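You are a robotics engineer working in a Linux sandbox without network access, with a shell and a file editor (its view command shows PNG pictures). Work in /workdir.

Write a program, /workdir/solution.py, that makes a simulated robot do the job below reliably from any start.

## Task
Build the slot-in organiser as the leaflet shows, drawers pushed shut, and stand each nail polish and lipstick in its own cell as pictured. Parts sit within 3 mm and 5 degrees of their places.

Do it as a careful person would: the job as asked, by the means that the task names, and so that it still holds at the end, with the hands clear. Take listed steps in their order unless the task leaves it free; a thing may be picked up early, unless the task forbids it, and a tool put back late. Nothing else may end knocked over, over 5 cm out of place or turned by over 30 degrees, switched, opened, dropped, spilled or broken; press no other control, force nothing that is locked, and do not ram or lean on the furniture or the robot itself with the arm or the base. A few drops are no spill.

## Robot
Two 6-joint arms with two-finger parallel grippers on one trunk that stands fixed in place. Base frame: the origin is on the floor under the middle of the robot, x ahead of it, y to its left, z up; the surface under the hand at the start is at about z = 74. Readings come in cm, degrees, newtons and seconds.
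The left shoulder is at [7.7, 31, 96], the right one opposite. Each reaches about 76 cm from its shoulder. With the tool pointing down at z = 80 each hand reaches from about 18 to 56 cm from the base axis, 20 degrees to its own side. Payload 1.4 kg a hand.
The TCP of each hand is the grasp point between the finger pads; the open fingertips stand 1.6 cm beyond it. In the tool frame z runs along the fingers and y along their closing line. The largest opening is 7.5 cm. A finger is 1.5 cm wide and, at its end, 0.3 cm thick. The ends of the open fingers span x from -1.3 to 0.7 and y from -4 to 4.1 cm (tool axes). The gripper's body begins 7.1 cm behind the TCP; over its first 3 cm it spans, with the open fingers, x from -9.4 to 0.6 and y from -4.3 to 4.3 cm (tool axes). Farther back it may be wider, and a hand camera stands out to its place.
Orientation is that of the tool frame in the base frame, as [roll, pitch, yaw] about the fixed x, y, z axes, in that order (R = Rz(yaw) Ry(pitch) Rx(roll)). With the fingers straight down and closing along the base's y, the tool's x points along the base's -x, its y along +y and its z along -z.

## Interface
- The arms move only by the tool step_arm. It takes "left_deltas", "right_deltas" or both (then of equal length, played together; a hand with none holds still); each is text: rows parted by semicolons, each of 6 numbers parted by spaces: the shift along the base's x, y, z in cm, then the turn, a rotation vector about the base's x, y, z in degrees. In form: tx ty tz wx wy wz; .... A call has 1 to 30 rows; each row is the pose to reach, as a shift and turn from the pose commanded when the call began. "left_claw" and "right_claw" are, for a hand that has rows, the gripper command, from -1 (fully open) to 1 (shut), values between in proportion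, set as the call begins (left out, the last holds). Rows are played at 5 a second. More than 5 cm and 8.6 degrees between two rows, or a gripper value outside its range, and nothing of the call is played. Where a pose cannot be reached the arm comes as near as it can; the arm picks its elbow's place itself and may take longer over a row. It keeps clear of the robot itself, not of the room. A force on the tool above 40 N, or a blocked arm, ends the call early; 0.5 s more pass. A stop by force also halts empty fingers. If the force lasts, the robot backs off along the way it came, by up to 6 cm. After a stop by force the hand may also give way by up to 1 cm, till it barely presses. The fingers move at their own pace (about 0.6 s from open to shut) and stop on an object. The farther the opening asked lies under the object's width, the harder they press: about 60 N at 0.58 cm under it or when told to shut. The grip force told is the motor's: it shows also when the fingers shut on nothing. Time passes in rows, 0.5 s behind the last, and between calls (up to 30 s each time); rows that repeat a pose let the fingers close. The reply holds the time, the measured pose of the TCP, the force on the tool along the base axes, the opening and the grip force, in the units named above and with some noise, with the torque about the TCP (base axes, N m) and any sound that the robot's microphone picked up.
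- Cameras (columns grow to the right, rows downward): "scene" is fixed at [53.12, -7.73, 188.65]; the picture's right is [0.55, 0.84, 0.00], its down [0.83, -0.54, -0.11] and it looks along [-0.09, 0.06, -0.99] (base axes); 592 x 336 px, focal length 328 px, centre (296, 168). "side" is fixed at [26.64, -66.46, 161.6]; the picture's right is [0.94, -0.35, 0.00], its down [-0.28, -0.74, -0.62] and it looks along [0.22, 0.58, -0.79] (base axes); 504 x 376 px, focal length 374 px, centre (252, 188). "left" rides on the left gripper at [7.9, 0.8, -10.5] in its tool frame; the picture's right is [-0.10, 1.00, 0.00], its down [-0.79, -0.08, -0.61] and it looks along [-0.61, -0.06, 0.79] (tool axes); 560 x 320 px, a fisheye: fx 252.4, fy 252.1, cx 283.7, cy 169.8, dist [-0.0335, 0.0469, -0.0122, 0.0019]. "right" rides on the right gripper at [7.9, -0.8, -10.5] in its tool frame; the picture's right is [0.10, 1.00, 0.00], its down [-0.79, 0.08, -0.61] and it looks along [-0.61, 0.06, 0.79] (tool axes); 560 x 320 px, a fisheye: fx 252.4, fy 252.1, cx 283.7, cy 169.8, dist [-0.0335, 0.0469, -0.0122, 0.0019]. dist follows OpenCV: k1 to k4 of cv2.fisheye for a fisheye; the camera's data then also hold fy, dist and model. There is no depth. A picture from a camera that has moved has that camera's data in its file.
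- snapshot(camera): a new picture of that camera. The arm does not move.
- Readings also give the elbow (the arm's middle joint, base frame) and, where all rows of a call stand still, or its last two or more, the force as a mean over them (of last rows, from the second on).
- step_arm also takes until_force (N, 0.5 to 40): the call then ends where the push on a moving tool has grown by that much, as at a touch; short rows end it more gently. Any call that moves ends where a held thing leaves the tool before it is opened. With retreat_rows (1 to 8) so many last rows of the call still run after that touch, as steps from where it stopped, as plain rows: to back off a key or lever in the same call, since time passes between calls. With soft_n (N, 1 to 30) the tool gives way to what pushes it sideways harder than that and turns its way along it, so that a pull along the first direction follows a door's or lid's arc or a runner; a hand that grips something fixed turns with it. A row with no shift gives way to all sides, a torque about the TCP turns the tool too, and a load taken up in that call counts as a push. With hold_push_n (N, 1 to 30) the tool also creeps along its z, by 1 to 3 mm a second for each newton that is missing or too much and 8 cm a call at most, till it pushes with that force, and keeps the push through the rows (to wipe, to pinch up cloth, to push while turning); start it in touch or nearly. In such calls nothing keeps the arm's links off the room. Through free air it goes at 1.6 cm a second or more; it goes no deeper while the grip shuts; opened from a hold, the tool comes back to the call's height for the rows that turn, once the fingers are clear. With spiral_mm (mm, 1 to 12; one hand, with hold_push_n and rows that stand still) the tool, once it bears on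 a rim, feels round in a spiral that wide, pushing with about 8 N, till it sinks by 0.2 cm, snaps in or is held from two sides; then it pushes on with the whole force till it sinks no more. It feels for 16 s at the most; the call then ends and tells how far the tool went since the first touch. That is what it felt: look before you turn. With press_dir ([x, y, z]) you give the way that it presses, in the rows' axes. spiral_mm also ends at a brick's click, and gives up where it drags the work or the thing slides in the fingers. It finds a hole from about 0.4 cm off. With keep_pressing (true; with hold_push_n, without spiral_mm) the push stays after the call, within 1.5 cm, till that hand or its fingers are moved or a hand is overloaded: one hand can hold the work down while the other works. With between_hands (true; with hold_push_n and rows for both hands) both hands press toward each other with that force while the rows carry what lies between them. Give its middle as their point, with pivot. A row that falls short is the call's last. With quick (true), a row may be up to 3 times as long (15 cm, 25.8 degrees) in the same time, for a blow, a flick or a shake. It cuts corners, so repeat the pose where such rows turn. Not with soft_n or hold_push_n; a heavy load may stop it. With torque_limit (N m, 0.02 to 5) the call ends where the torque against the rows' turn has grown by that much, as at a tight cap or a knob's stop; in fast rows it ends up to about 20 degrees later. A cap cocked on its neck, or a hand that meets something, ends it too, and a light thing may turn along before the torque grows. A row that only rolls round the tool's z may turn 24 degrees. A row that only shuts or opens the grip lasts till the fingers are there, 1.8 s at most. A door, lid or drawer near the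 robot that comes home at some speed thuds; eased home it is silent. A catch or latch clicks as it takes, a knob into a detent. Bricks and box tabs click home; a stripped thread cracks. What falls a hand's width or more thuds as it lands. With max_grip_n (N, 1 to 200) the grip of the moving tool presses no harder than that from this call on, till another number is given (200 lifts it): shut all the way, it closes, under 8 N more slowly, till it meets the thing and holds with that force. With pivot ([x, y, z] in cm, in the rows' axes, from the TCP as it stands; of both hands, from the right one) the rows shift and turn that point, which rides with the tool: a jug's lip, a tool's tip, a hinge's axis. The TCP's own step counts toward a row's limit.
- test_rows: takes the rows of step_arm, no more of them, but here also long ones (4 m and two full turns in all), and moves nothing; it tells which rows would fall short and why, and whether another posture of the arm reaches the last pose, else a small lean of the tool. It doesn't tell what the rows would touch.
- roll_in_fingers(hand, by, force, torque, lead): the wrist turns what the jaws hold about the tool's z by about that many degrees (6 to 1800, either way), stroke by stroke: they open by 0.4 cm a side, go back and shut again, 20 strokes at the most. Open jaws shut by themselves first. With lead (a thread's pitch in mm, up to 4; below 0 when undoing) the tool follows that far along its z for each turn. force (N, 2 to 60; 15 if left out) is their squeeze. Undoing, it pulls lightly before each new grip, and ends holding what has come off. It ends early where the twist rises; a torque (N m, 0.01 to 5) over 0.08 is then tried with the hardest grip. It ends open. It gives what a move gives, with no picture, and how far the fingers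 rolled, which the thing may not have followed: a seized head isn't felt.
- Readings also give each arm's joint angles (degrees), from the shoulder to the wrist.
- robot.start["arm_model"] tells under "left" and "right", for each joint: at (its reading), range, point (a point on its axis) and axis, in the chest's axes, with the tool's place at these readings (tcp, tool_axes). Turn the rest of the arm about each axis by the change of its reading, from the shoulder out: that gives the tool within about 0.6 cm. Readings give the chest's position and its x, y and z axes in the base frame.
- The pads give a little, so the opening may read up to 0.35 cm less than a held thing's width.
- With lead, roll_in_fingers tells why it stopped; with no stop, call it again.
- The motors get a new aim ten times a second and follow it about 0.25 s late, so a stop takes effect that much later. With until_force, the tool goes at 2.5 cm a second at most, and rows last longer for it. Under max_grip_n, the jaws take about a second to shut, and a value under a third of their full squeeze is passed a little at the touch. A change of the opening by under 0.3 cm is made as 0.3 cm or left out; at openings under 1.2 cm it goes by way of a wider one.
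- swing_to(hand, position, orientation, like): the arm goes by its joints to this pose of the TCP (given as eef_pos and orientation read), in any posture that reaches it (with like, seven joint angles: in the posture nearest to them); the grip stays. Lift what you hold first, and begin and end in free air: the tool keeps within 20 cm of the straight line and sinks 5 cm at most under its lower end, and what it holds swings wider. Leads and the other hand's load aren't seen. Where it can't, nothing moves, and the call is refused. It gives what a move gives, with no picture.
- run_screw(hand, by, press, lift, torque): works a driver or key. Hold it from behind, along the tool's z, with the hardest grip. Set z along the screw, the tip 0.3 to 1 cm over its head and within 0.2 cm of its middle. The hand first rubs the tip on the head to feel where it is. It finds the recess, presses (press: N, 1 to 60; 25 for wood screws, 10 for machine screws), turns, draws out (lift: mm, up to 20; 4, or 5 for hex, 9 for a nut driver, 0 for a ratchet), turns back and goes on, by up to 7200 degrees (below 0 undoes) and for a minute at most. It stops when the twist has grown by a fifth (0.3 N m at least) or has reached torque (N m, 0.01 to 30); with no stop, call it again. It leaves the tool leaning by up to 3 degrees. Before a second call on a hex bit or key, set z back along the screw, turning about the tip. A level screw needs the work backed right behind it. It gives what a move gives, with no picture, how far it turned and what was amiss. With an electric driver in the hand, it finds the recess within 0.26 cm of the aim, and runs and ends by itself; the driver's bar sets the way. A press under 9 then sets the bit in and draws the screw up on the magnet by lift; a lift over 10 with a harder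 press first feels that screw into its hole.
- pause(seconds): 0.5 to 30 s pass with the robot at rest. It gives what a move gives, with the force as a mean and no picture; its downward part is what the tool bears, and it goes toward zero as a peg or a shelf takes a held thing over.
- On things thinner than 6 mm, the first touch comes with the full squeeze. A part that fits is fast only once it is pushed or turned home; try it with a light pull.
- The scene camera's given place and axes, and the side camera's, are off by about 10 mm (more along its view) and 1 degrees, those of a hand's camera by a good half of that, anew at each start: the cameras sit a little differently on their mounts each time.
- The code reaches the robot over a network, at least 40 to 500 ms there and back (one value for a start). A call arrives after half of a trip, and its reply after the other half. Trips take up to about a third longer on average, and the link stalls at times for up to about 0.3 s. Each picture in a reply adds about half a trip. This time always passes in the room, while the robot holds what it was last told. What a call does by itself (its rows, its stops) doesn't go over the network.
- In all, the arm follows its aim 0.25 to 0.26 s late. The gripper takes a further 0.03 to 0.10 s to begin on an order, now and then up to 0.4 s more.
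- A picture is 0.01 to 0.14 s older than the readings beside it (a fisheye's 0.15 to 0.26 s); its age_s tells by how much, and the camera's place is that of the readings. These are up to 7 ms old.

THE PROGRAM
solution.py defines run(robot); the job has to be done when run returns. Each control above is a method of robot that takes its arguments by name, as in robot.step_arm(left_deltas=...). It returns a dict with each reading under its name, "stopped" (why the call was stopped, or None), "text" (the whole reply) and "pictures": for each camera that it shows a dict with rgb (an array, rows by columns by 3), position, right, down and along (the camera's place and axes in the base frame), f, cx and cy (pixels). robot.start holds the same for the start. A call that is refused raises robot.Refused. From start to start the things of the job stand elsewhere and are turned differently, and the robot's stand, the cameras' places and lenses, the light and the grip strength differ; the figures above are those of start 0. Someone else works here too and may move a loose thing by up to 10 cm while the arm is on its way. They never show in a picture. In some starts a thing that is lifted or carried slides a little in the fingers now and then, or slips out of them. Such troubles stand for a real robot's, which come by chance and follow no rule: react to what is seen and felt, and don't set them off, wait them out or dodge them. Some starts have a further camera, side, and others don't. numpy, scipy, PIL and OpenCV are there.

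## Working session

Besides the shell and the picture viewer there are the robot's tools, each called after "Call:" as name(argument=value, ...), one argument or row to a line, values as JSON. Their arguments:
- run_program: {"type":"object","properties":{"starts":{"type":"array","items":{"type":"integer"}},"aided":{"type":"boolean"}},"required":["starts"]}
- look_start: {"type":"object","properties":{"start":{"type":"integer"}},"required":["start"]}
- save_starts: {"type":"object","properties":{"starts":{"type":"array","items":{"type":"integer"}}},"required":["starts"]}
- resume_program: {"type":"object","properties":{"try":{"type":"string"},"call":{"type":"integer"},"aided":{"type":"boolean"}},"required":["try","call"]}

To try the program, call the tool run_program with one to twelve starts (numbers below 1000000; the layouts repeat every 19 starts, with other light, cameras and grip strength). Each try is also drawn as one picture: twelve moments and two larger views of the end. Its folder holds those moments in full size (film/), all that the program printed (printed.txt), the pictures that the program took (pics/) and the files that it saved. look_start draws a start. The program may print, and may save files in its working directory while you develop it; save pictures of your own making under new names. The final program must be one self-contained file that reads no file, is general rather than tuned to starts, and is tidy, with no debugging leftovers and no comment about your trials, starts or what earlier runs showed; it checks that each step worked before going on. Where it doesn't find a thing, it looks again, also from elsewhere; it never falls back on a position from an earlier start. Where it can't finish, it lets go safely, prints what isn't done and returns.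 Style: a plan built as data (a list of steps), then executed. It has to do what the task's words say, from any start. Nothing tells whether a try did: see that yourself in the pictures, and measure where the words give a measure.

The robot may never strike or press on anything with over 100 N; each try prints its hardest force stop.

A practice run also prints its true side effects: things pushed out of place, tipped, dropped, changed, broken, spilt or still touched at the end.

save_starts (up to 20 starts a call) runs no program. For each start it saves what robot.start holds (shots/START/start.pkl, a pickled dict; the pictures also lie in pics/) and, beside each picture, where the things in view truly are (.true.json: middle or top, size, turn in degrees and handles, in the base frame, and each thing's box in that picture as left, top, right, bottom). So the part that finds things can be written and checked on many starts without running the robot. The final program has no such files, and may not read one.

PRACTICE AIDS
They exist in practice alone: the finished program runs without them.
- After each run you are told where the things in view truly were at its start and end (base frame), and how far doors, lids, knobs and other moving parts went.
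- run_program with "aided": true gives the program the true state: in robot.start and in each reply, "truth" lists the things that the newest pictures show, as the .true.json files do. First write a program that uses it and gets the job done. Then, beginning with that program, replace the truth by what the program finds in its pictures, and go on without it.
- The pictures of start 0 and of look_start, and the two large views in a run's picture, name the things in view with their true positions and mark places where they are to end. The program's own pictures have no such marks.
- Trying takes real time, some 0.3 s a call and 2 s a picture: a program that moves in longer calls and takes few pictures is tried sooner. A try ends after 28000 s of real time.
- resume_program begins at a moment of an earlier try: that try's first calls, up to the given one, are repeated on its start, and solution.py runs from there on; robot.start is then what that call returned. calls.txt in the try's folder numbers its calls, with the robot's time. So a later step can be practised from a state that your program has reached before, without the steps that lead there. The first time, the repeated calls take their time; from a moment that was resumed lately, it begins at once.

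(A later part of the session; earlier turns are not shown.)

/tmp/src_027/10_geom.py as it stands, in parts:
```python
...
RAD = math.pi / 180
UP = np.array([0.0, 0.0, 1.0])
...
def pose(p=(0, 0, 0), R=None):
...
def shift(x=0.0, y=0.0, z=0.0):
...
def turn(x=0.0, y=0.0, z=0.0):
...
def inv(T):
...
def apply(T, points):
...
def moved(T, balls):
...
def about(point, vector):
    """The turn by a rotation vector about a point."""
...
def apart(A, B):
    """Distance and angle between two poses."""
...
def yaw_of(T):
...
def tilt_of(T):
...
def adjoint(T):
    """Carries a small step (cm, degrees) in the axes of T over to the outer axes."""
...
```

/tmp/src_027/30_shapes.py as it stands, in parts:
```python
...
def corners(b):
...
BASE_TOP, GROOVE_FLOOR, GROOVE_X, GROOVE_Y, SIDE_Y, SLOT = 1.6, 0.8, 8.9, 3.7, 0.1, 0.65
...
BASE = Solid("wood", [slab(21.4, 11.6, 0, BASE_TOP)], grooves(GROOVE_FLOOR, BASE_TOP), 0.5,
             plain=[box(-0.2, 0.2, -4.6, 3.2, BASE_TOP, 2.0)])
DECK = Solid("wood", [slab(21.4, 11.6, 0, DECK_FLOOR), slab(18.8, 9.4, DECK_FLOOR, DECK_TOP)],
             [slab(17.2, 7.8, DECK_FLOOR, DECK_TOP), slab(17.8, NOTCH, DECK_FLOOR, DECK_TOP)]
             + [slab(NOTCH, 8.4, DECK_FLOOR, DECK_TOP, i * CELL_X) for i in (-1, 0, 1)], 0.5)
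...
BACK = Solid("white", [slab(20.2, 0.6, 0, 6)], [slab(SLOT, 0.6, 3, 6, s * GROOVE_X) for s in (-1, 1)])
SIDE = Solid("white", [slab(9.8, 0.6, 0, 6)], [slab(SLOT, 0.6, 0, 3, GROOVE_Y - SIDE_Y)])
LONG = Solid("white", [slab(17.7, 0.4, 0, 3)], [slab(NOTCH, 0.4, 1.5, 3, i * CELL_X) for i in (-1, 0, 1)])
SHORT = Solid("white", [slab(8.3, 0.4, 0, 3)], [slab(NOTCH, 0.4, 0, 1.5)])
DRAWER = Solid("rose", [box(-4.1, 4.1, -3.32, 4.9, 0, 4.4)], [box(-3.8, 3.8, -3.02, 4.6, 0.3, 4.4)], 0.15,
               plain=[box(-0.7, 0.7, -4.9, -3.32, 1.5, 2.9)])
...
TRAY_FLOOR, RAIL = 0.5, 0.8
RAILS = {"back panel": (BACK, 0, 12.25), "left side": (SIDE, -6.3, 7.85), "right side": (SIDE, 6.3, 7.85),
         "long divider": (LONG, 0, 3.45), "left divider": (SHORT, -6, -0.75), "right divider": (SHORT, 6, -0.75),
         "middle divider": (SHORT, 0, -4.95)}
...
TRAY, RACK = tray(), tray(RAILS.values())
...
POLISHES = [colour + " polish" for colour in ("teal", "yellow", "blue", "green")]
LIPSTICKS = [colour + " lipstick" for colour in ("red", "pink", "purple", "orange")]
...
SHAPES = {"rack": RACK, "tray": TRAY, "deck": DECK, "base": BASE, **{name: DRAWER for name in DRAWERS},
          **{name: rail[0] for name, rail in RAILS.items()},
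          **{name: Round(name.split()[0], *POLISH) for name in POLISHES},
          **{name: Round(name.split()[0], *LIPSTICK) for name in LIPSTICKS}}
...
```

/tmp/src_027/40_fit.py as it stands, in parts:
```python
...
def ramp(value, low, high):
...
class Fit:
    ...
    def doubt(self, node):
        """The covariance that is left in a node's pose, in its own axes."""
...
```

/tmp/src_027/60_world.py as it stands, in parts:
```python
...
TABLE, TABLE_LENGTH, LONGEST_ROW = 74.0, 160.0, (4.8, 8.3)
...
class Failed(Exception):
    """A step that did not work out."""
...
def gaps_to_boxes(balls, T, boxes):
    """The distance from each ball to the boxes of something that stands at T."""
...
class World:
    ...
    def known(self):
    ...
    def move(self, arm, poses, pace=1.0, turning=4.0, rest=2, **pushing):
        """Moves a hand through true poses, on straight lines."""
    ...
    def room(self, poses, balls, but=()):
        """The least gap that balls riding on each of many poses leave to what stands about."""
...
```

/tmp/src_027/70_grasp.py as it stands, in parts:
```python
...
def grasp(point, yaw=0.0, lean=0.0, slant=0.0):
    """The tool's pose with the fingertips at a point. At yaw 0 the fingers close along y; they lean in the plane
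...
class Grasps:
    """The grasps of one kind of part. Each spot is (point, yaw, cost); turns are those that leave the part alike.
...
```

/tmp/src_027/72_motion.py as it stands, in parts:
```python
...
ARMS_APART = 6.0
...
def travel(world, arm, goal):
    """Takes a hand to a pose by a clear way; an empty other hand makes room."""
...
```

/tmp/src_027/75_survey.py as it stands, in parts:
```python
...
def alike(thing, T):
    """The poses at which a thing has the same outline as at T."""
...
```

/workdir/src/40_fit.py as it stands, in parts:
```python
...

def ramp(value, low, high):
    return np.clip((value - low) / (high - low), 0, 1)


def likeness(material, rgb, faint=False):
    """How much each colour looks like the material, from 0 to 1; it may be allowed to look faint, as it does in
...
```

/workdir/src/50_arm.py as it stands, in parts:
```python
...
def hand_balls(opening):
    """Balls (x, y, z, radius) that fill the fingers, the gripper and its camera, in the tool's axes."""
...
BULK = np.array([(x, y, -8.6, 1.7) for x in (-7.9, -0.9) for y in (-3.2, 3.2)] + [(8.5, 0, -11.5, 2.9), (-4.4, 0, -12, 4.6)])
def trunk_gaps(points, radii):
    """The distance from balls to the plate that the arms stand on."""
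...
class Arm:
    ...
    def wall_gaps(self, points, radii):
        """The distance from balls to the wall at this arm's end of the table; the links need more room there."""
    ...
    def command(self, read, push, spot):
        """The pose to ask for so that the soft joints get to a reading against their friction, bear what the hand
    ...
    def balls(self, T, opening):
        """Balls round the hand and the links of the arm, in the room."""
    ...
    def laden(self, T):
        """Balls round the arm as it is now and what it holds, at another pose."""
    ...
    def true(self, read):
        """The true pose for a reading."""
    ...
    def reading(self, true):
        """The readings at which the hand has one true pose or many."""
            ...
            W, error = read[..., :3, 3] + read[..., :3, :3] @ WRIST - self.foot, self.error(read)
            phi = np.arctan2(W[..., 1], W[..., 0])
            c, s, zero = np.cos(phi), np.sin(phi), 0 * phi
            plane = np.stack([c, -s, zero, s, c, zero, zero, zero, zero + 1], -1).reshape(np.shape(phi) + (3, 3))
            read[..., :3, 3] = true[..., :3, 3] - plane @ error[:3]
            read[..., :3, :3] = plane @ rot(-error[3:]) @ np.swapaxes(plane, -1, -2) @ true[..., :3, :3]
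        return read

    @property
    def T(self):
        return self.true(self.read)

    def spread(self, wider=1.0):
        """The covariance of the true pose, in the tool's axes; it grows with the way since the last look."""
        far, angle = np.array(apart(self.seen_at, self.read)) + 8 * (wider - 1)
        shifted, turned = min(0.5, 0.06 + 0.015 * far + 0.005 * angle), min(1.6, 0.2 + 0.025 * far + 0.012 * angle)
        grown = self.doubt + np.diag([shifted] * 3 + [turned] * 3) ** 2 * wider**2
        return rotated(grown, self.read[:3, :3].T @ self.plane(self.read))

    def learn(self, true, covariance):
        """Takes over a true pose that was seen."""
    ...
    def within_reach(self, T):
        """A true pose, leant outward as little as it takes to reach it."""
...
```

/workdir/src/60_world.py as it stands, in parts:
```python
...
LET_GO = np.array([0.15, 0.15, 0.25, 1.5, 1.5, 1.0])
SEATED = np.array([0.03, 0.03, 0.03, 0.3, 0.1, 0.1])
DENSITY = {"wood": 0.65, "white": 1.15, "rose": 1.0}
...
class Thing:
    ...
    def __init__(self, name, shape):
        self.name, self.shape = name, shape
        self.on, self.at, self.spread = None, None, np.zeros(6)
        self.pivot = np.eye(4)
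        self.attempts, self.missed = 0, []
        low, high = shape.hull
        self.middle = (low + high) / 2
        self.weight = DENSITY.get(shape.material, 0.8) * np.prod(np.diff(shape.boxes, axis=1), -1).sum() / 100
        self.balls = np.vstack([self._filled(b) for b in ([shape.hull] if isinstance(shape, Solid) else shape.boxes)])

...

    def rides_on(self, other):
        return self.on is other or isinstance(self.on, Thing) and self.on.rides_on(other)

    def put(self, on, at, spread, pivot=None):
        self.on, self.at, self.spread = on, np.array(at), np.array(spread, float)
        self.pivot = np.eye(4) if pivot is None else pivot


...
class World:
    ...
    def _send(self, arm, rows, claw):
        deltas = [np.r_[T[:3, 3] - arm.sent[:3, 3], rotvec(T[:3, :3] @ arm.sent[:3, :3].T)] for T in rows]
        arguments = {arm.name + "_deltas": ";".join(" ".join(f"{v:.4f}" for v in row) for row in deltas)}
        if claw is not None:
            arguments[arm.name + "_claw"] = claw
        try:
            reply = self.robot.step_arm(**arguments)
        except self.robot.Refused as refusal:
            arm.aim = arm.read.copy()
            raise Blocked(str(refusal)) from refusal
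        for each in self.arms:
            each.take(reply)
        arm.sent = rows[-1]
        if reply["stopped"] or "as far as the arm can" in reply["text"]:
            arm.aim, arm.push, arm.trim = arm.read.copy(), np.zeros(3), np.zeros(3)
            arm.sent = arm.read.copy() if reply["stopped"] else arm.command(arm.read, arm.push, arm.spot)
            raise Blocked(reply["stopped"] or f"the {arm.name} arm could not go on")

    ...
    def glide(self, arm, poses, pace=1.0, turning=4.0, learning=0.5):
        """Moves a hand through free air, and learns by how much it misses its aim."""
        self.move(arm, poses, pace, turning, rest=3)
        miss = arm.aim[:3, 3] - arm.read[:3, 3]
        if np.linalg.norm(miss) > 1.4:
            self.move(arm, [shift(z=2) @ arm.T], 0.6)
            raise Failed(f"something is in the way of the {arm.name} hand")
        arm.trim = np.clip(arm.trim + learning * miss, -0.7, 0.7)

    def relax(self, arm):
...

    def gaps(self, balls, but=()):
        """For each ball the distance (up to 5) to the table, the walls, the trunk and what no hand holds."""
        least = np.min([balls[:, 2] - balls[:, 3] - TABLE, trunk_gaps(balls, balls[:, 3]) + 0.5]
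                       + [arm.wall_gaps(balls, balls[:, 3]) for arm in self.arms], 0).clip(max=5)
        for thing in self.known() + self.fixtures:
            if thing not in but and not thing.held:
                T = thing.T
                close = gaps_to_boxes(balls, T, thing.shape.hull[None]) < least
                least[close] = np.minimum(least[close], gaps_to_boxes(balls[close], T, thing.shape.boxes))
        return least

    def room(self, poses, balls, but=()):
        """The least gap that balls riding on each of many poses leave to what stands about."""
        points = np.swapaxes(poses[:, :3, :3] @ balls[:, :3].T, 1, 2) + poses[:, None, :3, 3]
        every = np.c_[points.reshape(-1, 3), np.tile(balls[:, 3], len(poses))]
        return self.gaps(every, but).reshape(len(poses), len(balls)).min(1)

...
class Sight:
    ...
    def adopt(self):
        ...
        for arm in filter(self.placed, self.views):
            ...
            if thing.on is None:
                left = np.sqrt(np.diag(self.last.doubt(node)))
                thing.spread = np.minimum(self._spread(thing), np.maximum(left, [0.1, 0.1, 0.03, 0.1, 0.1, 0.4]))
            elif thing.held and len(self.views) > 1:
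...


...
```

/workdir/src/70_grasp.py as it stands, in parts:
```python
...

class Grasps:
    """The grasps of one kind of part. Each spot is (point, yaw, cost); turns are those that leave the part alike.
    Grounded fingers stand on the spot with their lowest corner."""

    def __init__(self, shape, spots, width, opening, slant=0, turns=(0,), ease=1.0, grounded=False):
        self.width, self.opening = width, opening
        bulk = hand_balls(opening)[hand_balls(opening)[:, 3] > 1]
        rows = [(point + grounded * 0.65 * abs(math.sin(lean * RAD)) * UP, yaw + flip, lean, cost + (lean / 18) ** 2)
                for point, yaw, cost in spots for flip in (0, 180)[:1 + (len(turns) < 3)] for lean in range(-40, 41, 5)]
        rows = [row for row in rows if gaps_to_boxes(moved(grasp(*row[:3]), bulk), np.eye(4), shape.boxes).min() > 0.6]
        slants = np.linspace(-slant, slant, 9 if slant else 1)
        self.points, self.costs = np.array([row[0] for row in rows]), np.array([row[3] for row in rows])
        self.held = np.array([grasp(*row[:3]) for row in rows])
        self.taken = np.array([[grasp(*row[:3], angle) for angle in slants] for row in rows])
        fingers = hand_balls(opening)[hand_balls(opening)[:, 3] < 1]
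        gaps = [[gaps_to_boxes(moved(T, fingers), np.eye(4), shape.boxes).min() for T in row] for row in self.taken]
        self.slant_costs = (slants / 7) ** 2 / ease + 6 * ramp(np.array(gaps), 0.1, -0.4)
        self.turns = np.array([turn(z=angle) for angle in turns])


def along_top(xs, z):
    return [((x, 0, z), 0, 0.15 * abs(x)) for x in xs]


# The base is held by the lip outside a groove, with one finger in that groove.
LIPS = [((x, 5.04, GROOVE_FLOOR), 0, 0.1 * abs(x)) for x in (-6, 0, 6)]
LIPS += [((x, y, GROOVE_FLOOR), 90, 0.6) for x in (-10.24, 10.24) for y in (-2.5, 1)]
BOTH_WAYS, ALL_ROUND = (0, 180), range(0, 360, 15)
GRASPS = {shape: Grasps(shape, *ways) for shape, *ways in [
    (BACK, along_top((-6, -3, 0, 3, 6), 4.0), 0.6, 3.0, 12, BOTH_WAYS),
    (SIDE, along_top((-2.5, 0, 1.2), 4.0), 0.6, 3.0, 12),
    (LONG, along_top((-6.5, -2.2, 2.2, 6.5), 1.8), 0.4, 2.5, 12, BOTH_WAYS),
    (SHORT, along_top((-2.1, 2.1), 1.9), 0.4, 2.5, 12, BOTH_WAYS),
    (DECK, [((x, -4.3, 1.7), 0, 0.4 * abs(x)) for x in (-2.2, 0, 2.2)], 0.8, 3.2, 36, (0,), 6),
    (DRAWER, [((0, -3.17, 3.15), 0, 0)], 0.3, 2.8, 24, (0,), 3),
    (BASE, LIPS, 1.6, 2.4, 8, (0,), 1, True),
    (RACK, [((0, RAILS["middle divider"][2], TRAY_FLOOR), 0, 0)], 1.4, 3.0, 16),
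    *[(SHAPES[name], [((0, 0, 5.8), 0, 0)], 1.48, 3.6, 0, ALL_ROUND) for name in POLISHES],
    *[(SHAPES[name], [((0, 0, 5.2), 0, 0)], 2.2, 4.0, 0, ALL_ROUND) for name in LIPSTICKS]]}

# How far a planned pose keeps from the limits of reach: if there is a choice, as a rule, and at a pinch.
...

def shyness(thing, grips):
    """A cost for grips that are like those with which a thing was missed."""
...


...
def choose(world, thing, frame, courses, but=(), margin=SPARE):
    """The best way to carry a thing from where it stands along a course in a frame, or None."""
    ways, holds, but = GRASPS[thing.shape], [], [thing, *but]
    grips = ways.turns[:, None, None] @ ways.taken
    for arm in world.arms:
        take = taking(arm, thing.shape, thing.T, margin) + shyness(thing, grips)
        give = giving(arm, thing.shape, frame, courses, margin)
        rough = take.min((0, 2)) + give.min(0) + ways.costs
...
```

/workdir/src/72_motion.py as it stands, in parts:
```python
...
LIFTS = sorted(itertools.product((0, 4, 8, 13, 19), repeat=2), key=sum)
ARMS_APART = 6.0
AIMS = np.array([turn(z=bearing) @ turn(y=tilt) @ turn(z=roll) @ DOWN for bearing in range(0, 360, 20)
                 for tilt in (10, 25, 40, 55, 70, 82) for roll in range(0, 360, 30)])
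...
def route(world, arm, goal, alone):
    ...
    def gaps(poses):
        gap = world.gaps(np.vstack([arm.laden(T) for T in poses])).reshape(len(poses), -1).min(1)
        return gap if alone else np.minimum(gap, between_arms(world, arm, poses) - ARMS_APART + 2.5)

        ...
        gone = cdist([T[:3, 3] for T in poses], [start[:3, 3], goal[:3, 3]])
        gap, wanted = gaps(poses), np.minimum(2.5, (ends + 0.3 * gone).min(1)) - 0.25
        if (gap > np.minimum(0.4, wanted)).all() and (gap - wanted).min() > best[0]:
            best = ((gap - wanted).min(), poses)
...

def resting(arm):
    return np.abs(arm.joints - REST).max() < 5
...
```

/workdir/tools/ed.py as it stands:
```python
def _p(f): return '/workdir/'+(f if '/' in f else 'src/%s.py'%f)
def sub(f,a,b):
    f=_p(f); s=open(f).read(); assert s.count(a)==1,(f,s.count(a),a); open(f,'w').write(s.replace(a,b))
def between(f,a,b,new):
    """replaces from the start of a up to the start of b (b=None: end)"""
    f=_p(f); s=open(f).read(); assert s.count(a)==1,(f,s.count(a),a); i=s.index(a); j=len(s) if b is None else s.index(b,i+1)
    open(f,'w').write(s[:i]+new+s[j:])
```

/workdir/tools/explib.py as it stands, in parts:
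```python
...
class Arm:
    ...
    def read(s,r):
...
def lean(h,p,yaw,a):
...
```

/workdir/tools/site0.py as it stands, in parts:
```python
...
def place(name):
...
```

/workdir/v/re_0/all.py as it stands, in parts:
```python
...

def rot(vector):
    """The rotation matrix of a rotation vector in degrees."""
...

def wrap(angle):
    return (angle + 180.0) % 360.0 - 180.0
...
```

View /workdir/v/a.jpg

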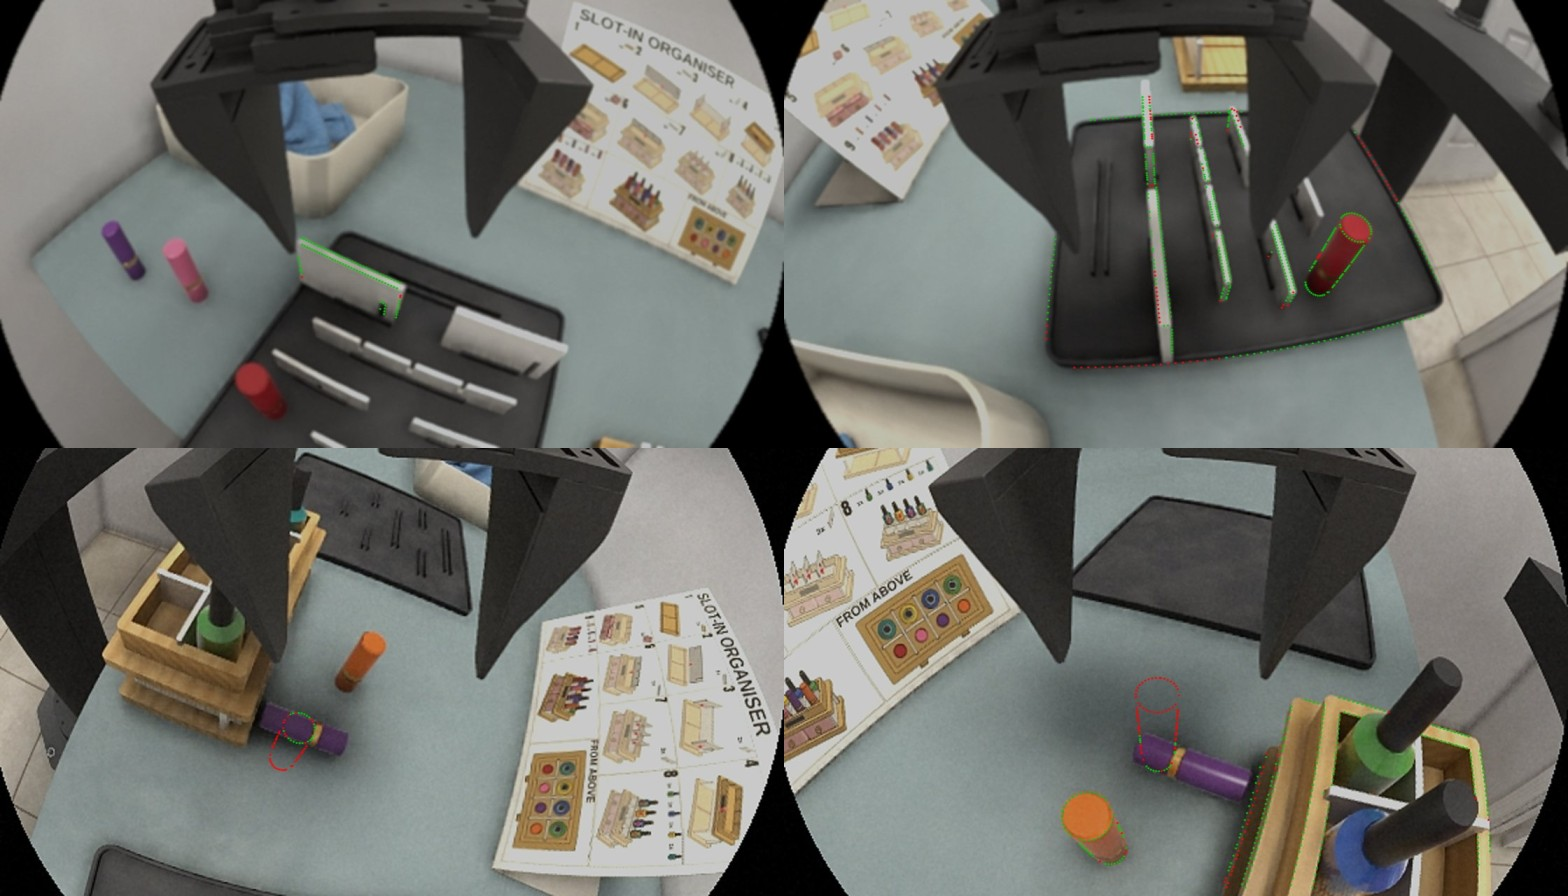

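```bash
cd /workdir; cat > /tmp/e.py <<'E'
exec(open('/workdir/tools/ed.py').read())
sub('40_fit','''def ramp(value, low, high):
    return np.clip((value - low) / (high - low), 0, 1)


''','')
sub('10_geom','''def rot(vector):''','''def ramp(value, low, high):
    return np.clip((value - low) / (high - low), 0, 1)


def rot(vector):''')
sub('10_geom','''def wrap(angle):''','''def levelled(T, like, point):
    """The pose near T that differs from another only by a level shift and a turn about the vertical; a point, given
    in their axes, lies straight over or under where it does at T."""
    spot = apply(like, point)
    return pose((apply(T, point) - spot) * (1, 1, 0)) @ about(spot, yaw_of(T @ inv(like)) * UP) @ like


def wrap(angle):''')
# world
sub('60_world','''SEATED = np.array''','''ON_FLOOR = np.array([0.3, 0.05, 0.02, 0.5, 1.0, 1.0])
SEATED = np.array''')
sub('60_world','''        self.attempts, self.missed = 0, []
''','''        self.attempts, self.missed, self.unchecked = 0, [], None
        self.upset = self.toppled = False
''')
sub('60_world','''    def rides_on(self, other):''','''    @property
    def ways(self):
        return (LYING_GRASPS if self.toppled else GRASPS)[self.shape]

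    def rides_on(self, other):''')
sub('60_world','''        self.on, self.at, self.spread = on, np.array(at), np.array(spread, float)
        self.pivot = np.eye(4) if pivot is None else pivot
''','''        """Sets where the thing is. Its spread counts about a pivot: by default its origin, or level axes if it lies."""
        self.on, self.at, self.spread, self.pivot = on, np.array(at), np.array(spread, float), pivot
        if not self.held:
            self.toppled = isinstance(self.shape, Round) and tilt_of(at) > 60
            self.pivot = pose(self.middle, at[:3, :3].T) if self.toppled else np.eye(4)
''')
sub('60_world','''            arm.aim, arm.push, arm.trim = arm.read.copy(), np.zeros(3), np.zeros(3)
''','''            arm.aim, arm.push, arm.trim, arm.adrift = arm.read.copy(), np.zeros(3), np.zeros(3), True
''')
sub('60_world','''            self.move(arm, [shift(z=2) @ arm.T], 0.6)
            raise Failed(f"something is in the way of the {arm.name} hand")
        arm.trim = np.clip(arm.trim + learning * miss, -0.7, 0.7)
''','''            self.back_off(arm)
            raise Failed(f"something is in the way of the {arm.name} hand")
        arm.trim = np.clip(arm.trim + learning * miss, -0.7, 0.7)

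    def back_off(self, arm):
        """Raises a hand into free air, and takes what it then misses its aim by as a drift of its command."""
        self.move(arm, [arm.within_reach(shift(z=2) @ arm.T)], 0.6, rest=3)
        arm.sent, arm.adrift = arm.read @ inv(arm.aim) @ arm.sent, False
''')
between('60_world','''    def gaps(self, balls, but=()):''','''    def room(self''','''    def gaps(self, balls, but=()):
        """For each ball the distance (up to 5) to the table, the walls, the trunk and what no hand holds."""
        least = np.min([balls[:, 2] - balls[:, 3] - TABLE, trunk_gaps(balls, balls[:, 3]) + 0.5]
                       + [arm.wall_gaps(balls, balls[:, 3]) for arm in self.arms], 0)
        return self.gaps_to_things(balls, but, least)

    def gaps_to_things(self, balls, but=(), least=5.0):
        least = np.minimum(least, np.full(len(balls), 5.0))
        for thing in self.known() + self.fixtures:
            if thing not in but and not thing.held:
                T = thing.T
                close = gaps_to_boxes(balls, T, thing.shape.hull[None]) < least
                least[close] = np.minimum(least[close], gaps_to_boxes(balls[close], T, thing.shape.boxes))
        return least

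''')
sub('60_world','''                left = np.sqrt(np.diag(self.last.doubt(node)))
''','''                to_pivot = adjoint(inv(thing.pivot))
                left = np.sqrt(np.diag(to_pivot @ self.last.doubt(node) @ to_pivot.T))
''')
# grasps
between('70_grasp','class Grasps:','''def shyness''','''class Grasps:
    """The grasps of one kind of part. Each spot is (point, yaw, cost); turns are those that leave the part alike.
    Fingers that slant turn the part as they shut, which may press its far edge down by no more than the dip.
    `place` gives the fingertips' point for a spot's point and a lean."""

    def __init__(self, shape, spots, width, opening, slant=0, turns=(0,), ease=1.0, dip=np.inf,
                 leans=range(-40, 41, 5), place=lambda point, lean: point):
        self.width, self.opening = width, opening
        bulk = hand_balls(opening)[hand_balls(opening)[:, 3] > 1]
        rows = [(place(point, lean), yaw + flip, lean, cost + (lean / 18) ** 2)
                for point, yaw, cost in spots for flip in (0, 180)[:1 + (len(turns) < 3)] for lean in leans]
        rows = [row for row in rows if gaps_to_boxes(moved(grasp(*row[:3]), bulk), np.eye(4), shape.boxes).min() > 0.6]
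        slants = np.linspace(-slant, slant, 9 if slant else 1)
        self.points, self.costs = np.array([row[0] for row in rows]), np.array([row[3] for row in rows])
        self.held = np.array([grasp(*row[:3]) for row in rows])
        self.taken = np.array([[grasp(*row[:3], angle) for angle in slants] for row in rows])
        fingers = hand_balls(opening)[hand_balls(opening)[:, 3] < 1]
        gaps = [[gaps_to_boxes(moved(T, fingers), np.eye(4), shape.boxes).min() for T in row] for row in self.taken]
        dips = np.array([[-apply(T @ inv(held), corners(shape.hull))[:, 2].min() for T in row]
                         for held, row in zip(self.held, self.taken)])
        self.slant_costs = np.where(dips > dip, np.inf, (slants / 7) ** 2 / ease + 6 * ramp(np.array(gaps), 0.1, -0.4))
        self.turns = np.array([turn(z=angle) for angle in turns])


def along_top(xs, z):
    return [((x, 0, z), 0, 0.15 * abs(x)) for x in xs]


def on_axis(*heights):
    return [((0, 0, z), 0, 0) for z in heights]


def grounded(point, lean):
    """The fingertips stand on the point with their lowest corner."""
    return point + 0.65 * abs(math.sin(lean * RAD)) * UP


def beyond_axis(point, lean):
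    """The fingertips reach a little beyond the axis of a bottle that lies."""
    return np.add(point, (-math.copysign(0.4, lean), 0, 0))


# The base is held by the lip outside a groove, with one finger in that groove.
LIPS = [((x, 5.04, GROOVE_FLOOR), 0, 0.1 * abs(x)) for x in (-6, 0, 6)]
LIPS += [((x, y, GROOVE_FLOOR), 90, 0.6) for x in (-10.24, 10.24) for y in (-2.5, 1)]
BOTH_WAYS, ALL_ROUND = (0, 180), range(0, 360, 15)
BOTTLES = [(SHAPES[name], on_axis(5.8), on_axis(6.0), 1.48, 3.6) for name in POLISHES]
BOTTLES += [(SHAPES[name], on_axis(5.2), on_axis(4.8, 2.0), 2.2, 4.0) for name in LIPSTICKS]
GRASPS = {
    BACK: Grasps(BACK, along_top((-6, -3, 0, 3, 6), 4.0), 0.6, 3.0, 12, BOTH_WAYS),
    SIDE: Grasps(SIDE, along_top((-2.5, 0, 1.2), 4.0), 0.6, 3.0, 12),
    LONG: Grasps(LONG, along_top((-6.5, -2.2, 2.2, 6.5), 1.8), 0.4, 2.5, 12, BOTH_WAYS),
    SHORT: Grasps(SHORT, along_top((-2.1, 2.1), 1.9), 0.4, 2.5, 12, BOTH_WAYS),
    DECK: Grasps(DECK, [((x, -4.3, 1.7), 0, 0.4 * abs(x)) for x in (-2.2, 0, 2.2)], 0.8, 3.2, 36, ease=6, dip=1.7),
    DRAWER: Grasps(DRAWER, [((0, -3.17, 3.15), 0, 0)], 0.3, 2.8, 24, ease=3, dip=1.7),
    BASE: Grasps(BASE, LIPS, 1.6, 2.4, 8, place=grounded),
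    RACK: Grasps(RACK, [((0, RAILS["middle divider"][2], TRAY_FLOOR), 0, 0)], 1.4, 3.0, 16),
    **{shape: Grasps(shape, spots, width, opening, 0, ALL_ROUND) for shape, spots, _, width, opening in BOTTLES}}
LYING_GRASPS = {shape: Grasps(shape, spots, width, opening, 0, ALL_ROUND, place=beyond_axis,
                              leans=[side * lean for side in (-1, 1) for lean in (50, 55, 60, 75, 90, 105, 120)])
                for shape, _, spots, width, opening in BOTTLES}

# How far a planned pose keeps from the limits of reach: if there is a choice, as a rule, and at a pinch.
AMPLE, SPARE, BARELY = 2.8, 0.7, 0.1

# A way to carry a part: the arm, the grasp, and the part's turn and the slant as it is taken and its turn as it is set.
Hold = collections.namedtuple("Hold", "cost arm index take slant give")


def strain(arm, poses, lift=0.0, margin=SPARE):
    """How much it costs an arm to be at true poses, and above them by a lift; infinite where it cannot."""
    slack = arm.slack(arm.reading(poses))
    if lift:
        slack = np.minimum(slack, arm.slack(arm.reading(shift(z=lift) @ poses)))
    lowest = (poses[..., 2, :3] @ BULK[:, :3].T - BULK[:, 3]).min(-1) + poses[..., 2, 3]
    return np.where((slack > margin) & (lowest > TABLE), 2.0 / np.maximum(slack - margin + SPARE, SPARE) ** 2, np.inf)


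def taking(arm, ways, T, margin=SPARE):
    """The costs of taking a part that stands at one pose or many, by turn, grasp and slant."""
    poses = T[..., None, None, None, :, :] @ (ways.turns[:, None, None] @ ways.taken)
    return 2 * strain(arm, poses, 2, min(margin, 2.0)) + ways.slant_costs


def giving(arm, ways, frames, courses, margin=SPARE):
    """The costs of bringing a part along the easiest of some courses (lists of offsets from one frame or many), by
    turn and grasp."""
    frames, held = frames[..., None, None, :, :], ways.turns[:, None] @ ways.held
    costs = [np.max([strain(arm, frames @ (at @ held), 0, margin) for at in course], 0) for course in courses]
    return 6 * np.min(costs, 0)


''')
sub('70_grasp','ways, holds, but = GRASPS[thing.shape], [], [thing, *but]','ways, holds, but = thing.ways, [], [thing, *but]')
sub('70_grasp','taking(arm, thing.shape, thing.T, margin)','taking(arm, ways, thing.T, margin)')
sub('70_grasp','giving(arm, thing.shape, frame, courses, margin)','giving(arm, ways, frame, courses, margin)')
# motion
sub('72_motion','ARMS_APART = 6.0\n','''ARMS_APART, CLEARANCE = 7.5, 3.0
ASTRAY = np.array([(2.3 * math.cos(angle), 2.3 * math.sin(angle), 0, 0) for angle in np.arange(8) * math.pi / 4])
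''')
sub('72_motion','- ARMS_APART + 2.5)','- ARMS_APART + CLEARANCE)')
sub('72_motion','''        gap, wanted = gaps(poses), np.minimum(2.5, (ends + 0.3 * gone).min(1)) - 0.25
        if (gap > np.minimum(0.4, wanted)).all()''','''        gap, wanted = gaps(poses), np.minimum(CLEARANCE, (ends + 0.3 * gone).min(1)) - 0.25
        if (gap > np.minimum(0.4, wanted)).all()''')
sub('72_motion','''def resting(arm):''','''def approach(world, arm, T):
    """Takes a hand towards a pose. After a long way without a look it stops as far above it as it takes to be off
    sideways without touching anything."""
    def safe(stage):
        return world.gaps_to_things((arm.laden(stage) + ASTRAY[:, None]).reshape(-1, 4)).min() > 0.3

    stages = [arm.within_reach(shift(z=lift) @ T) for lift in (0, 2, 4, 6, 8, 10)]
    far = apart(arm.true(arm.seen_at), T)
    stages = filter(safe, stages) if far[0] > 10 or far[1] > 25 else iter(stages)
    travel(world, arm, next(stages, arm.within_reach(T)))


def resting(arm):''')
E
python3 /tmp/e.py
```

```text
(no output)
```

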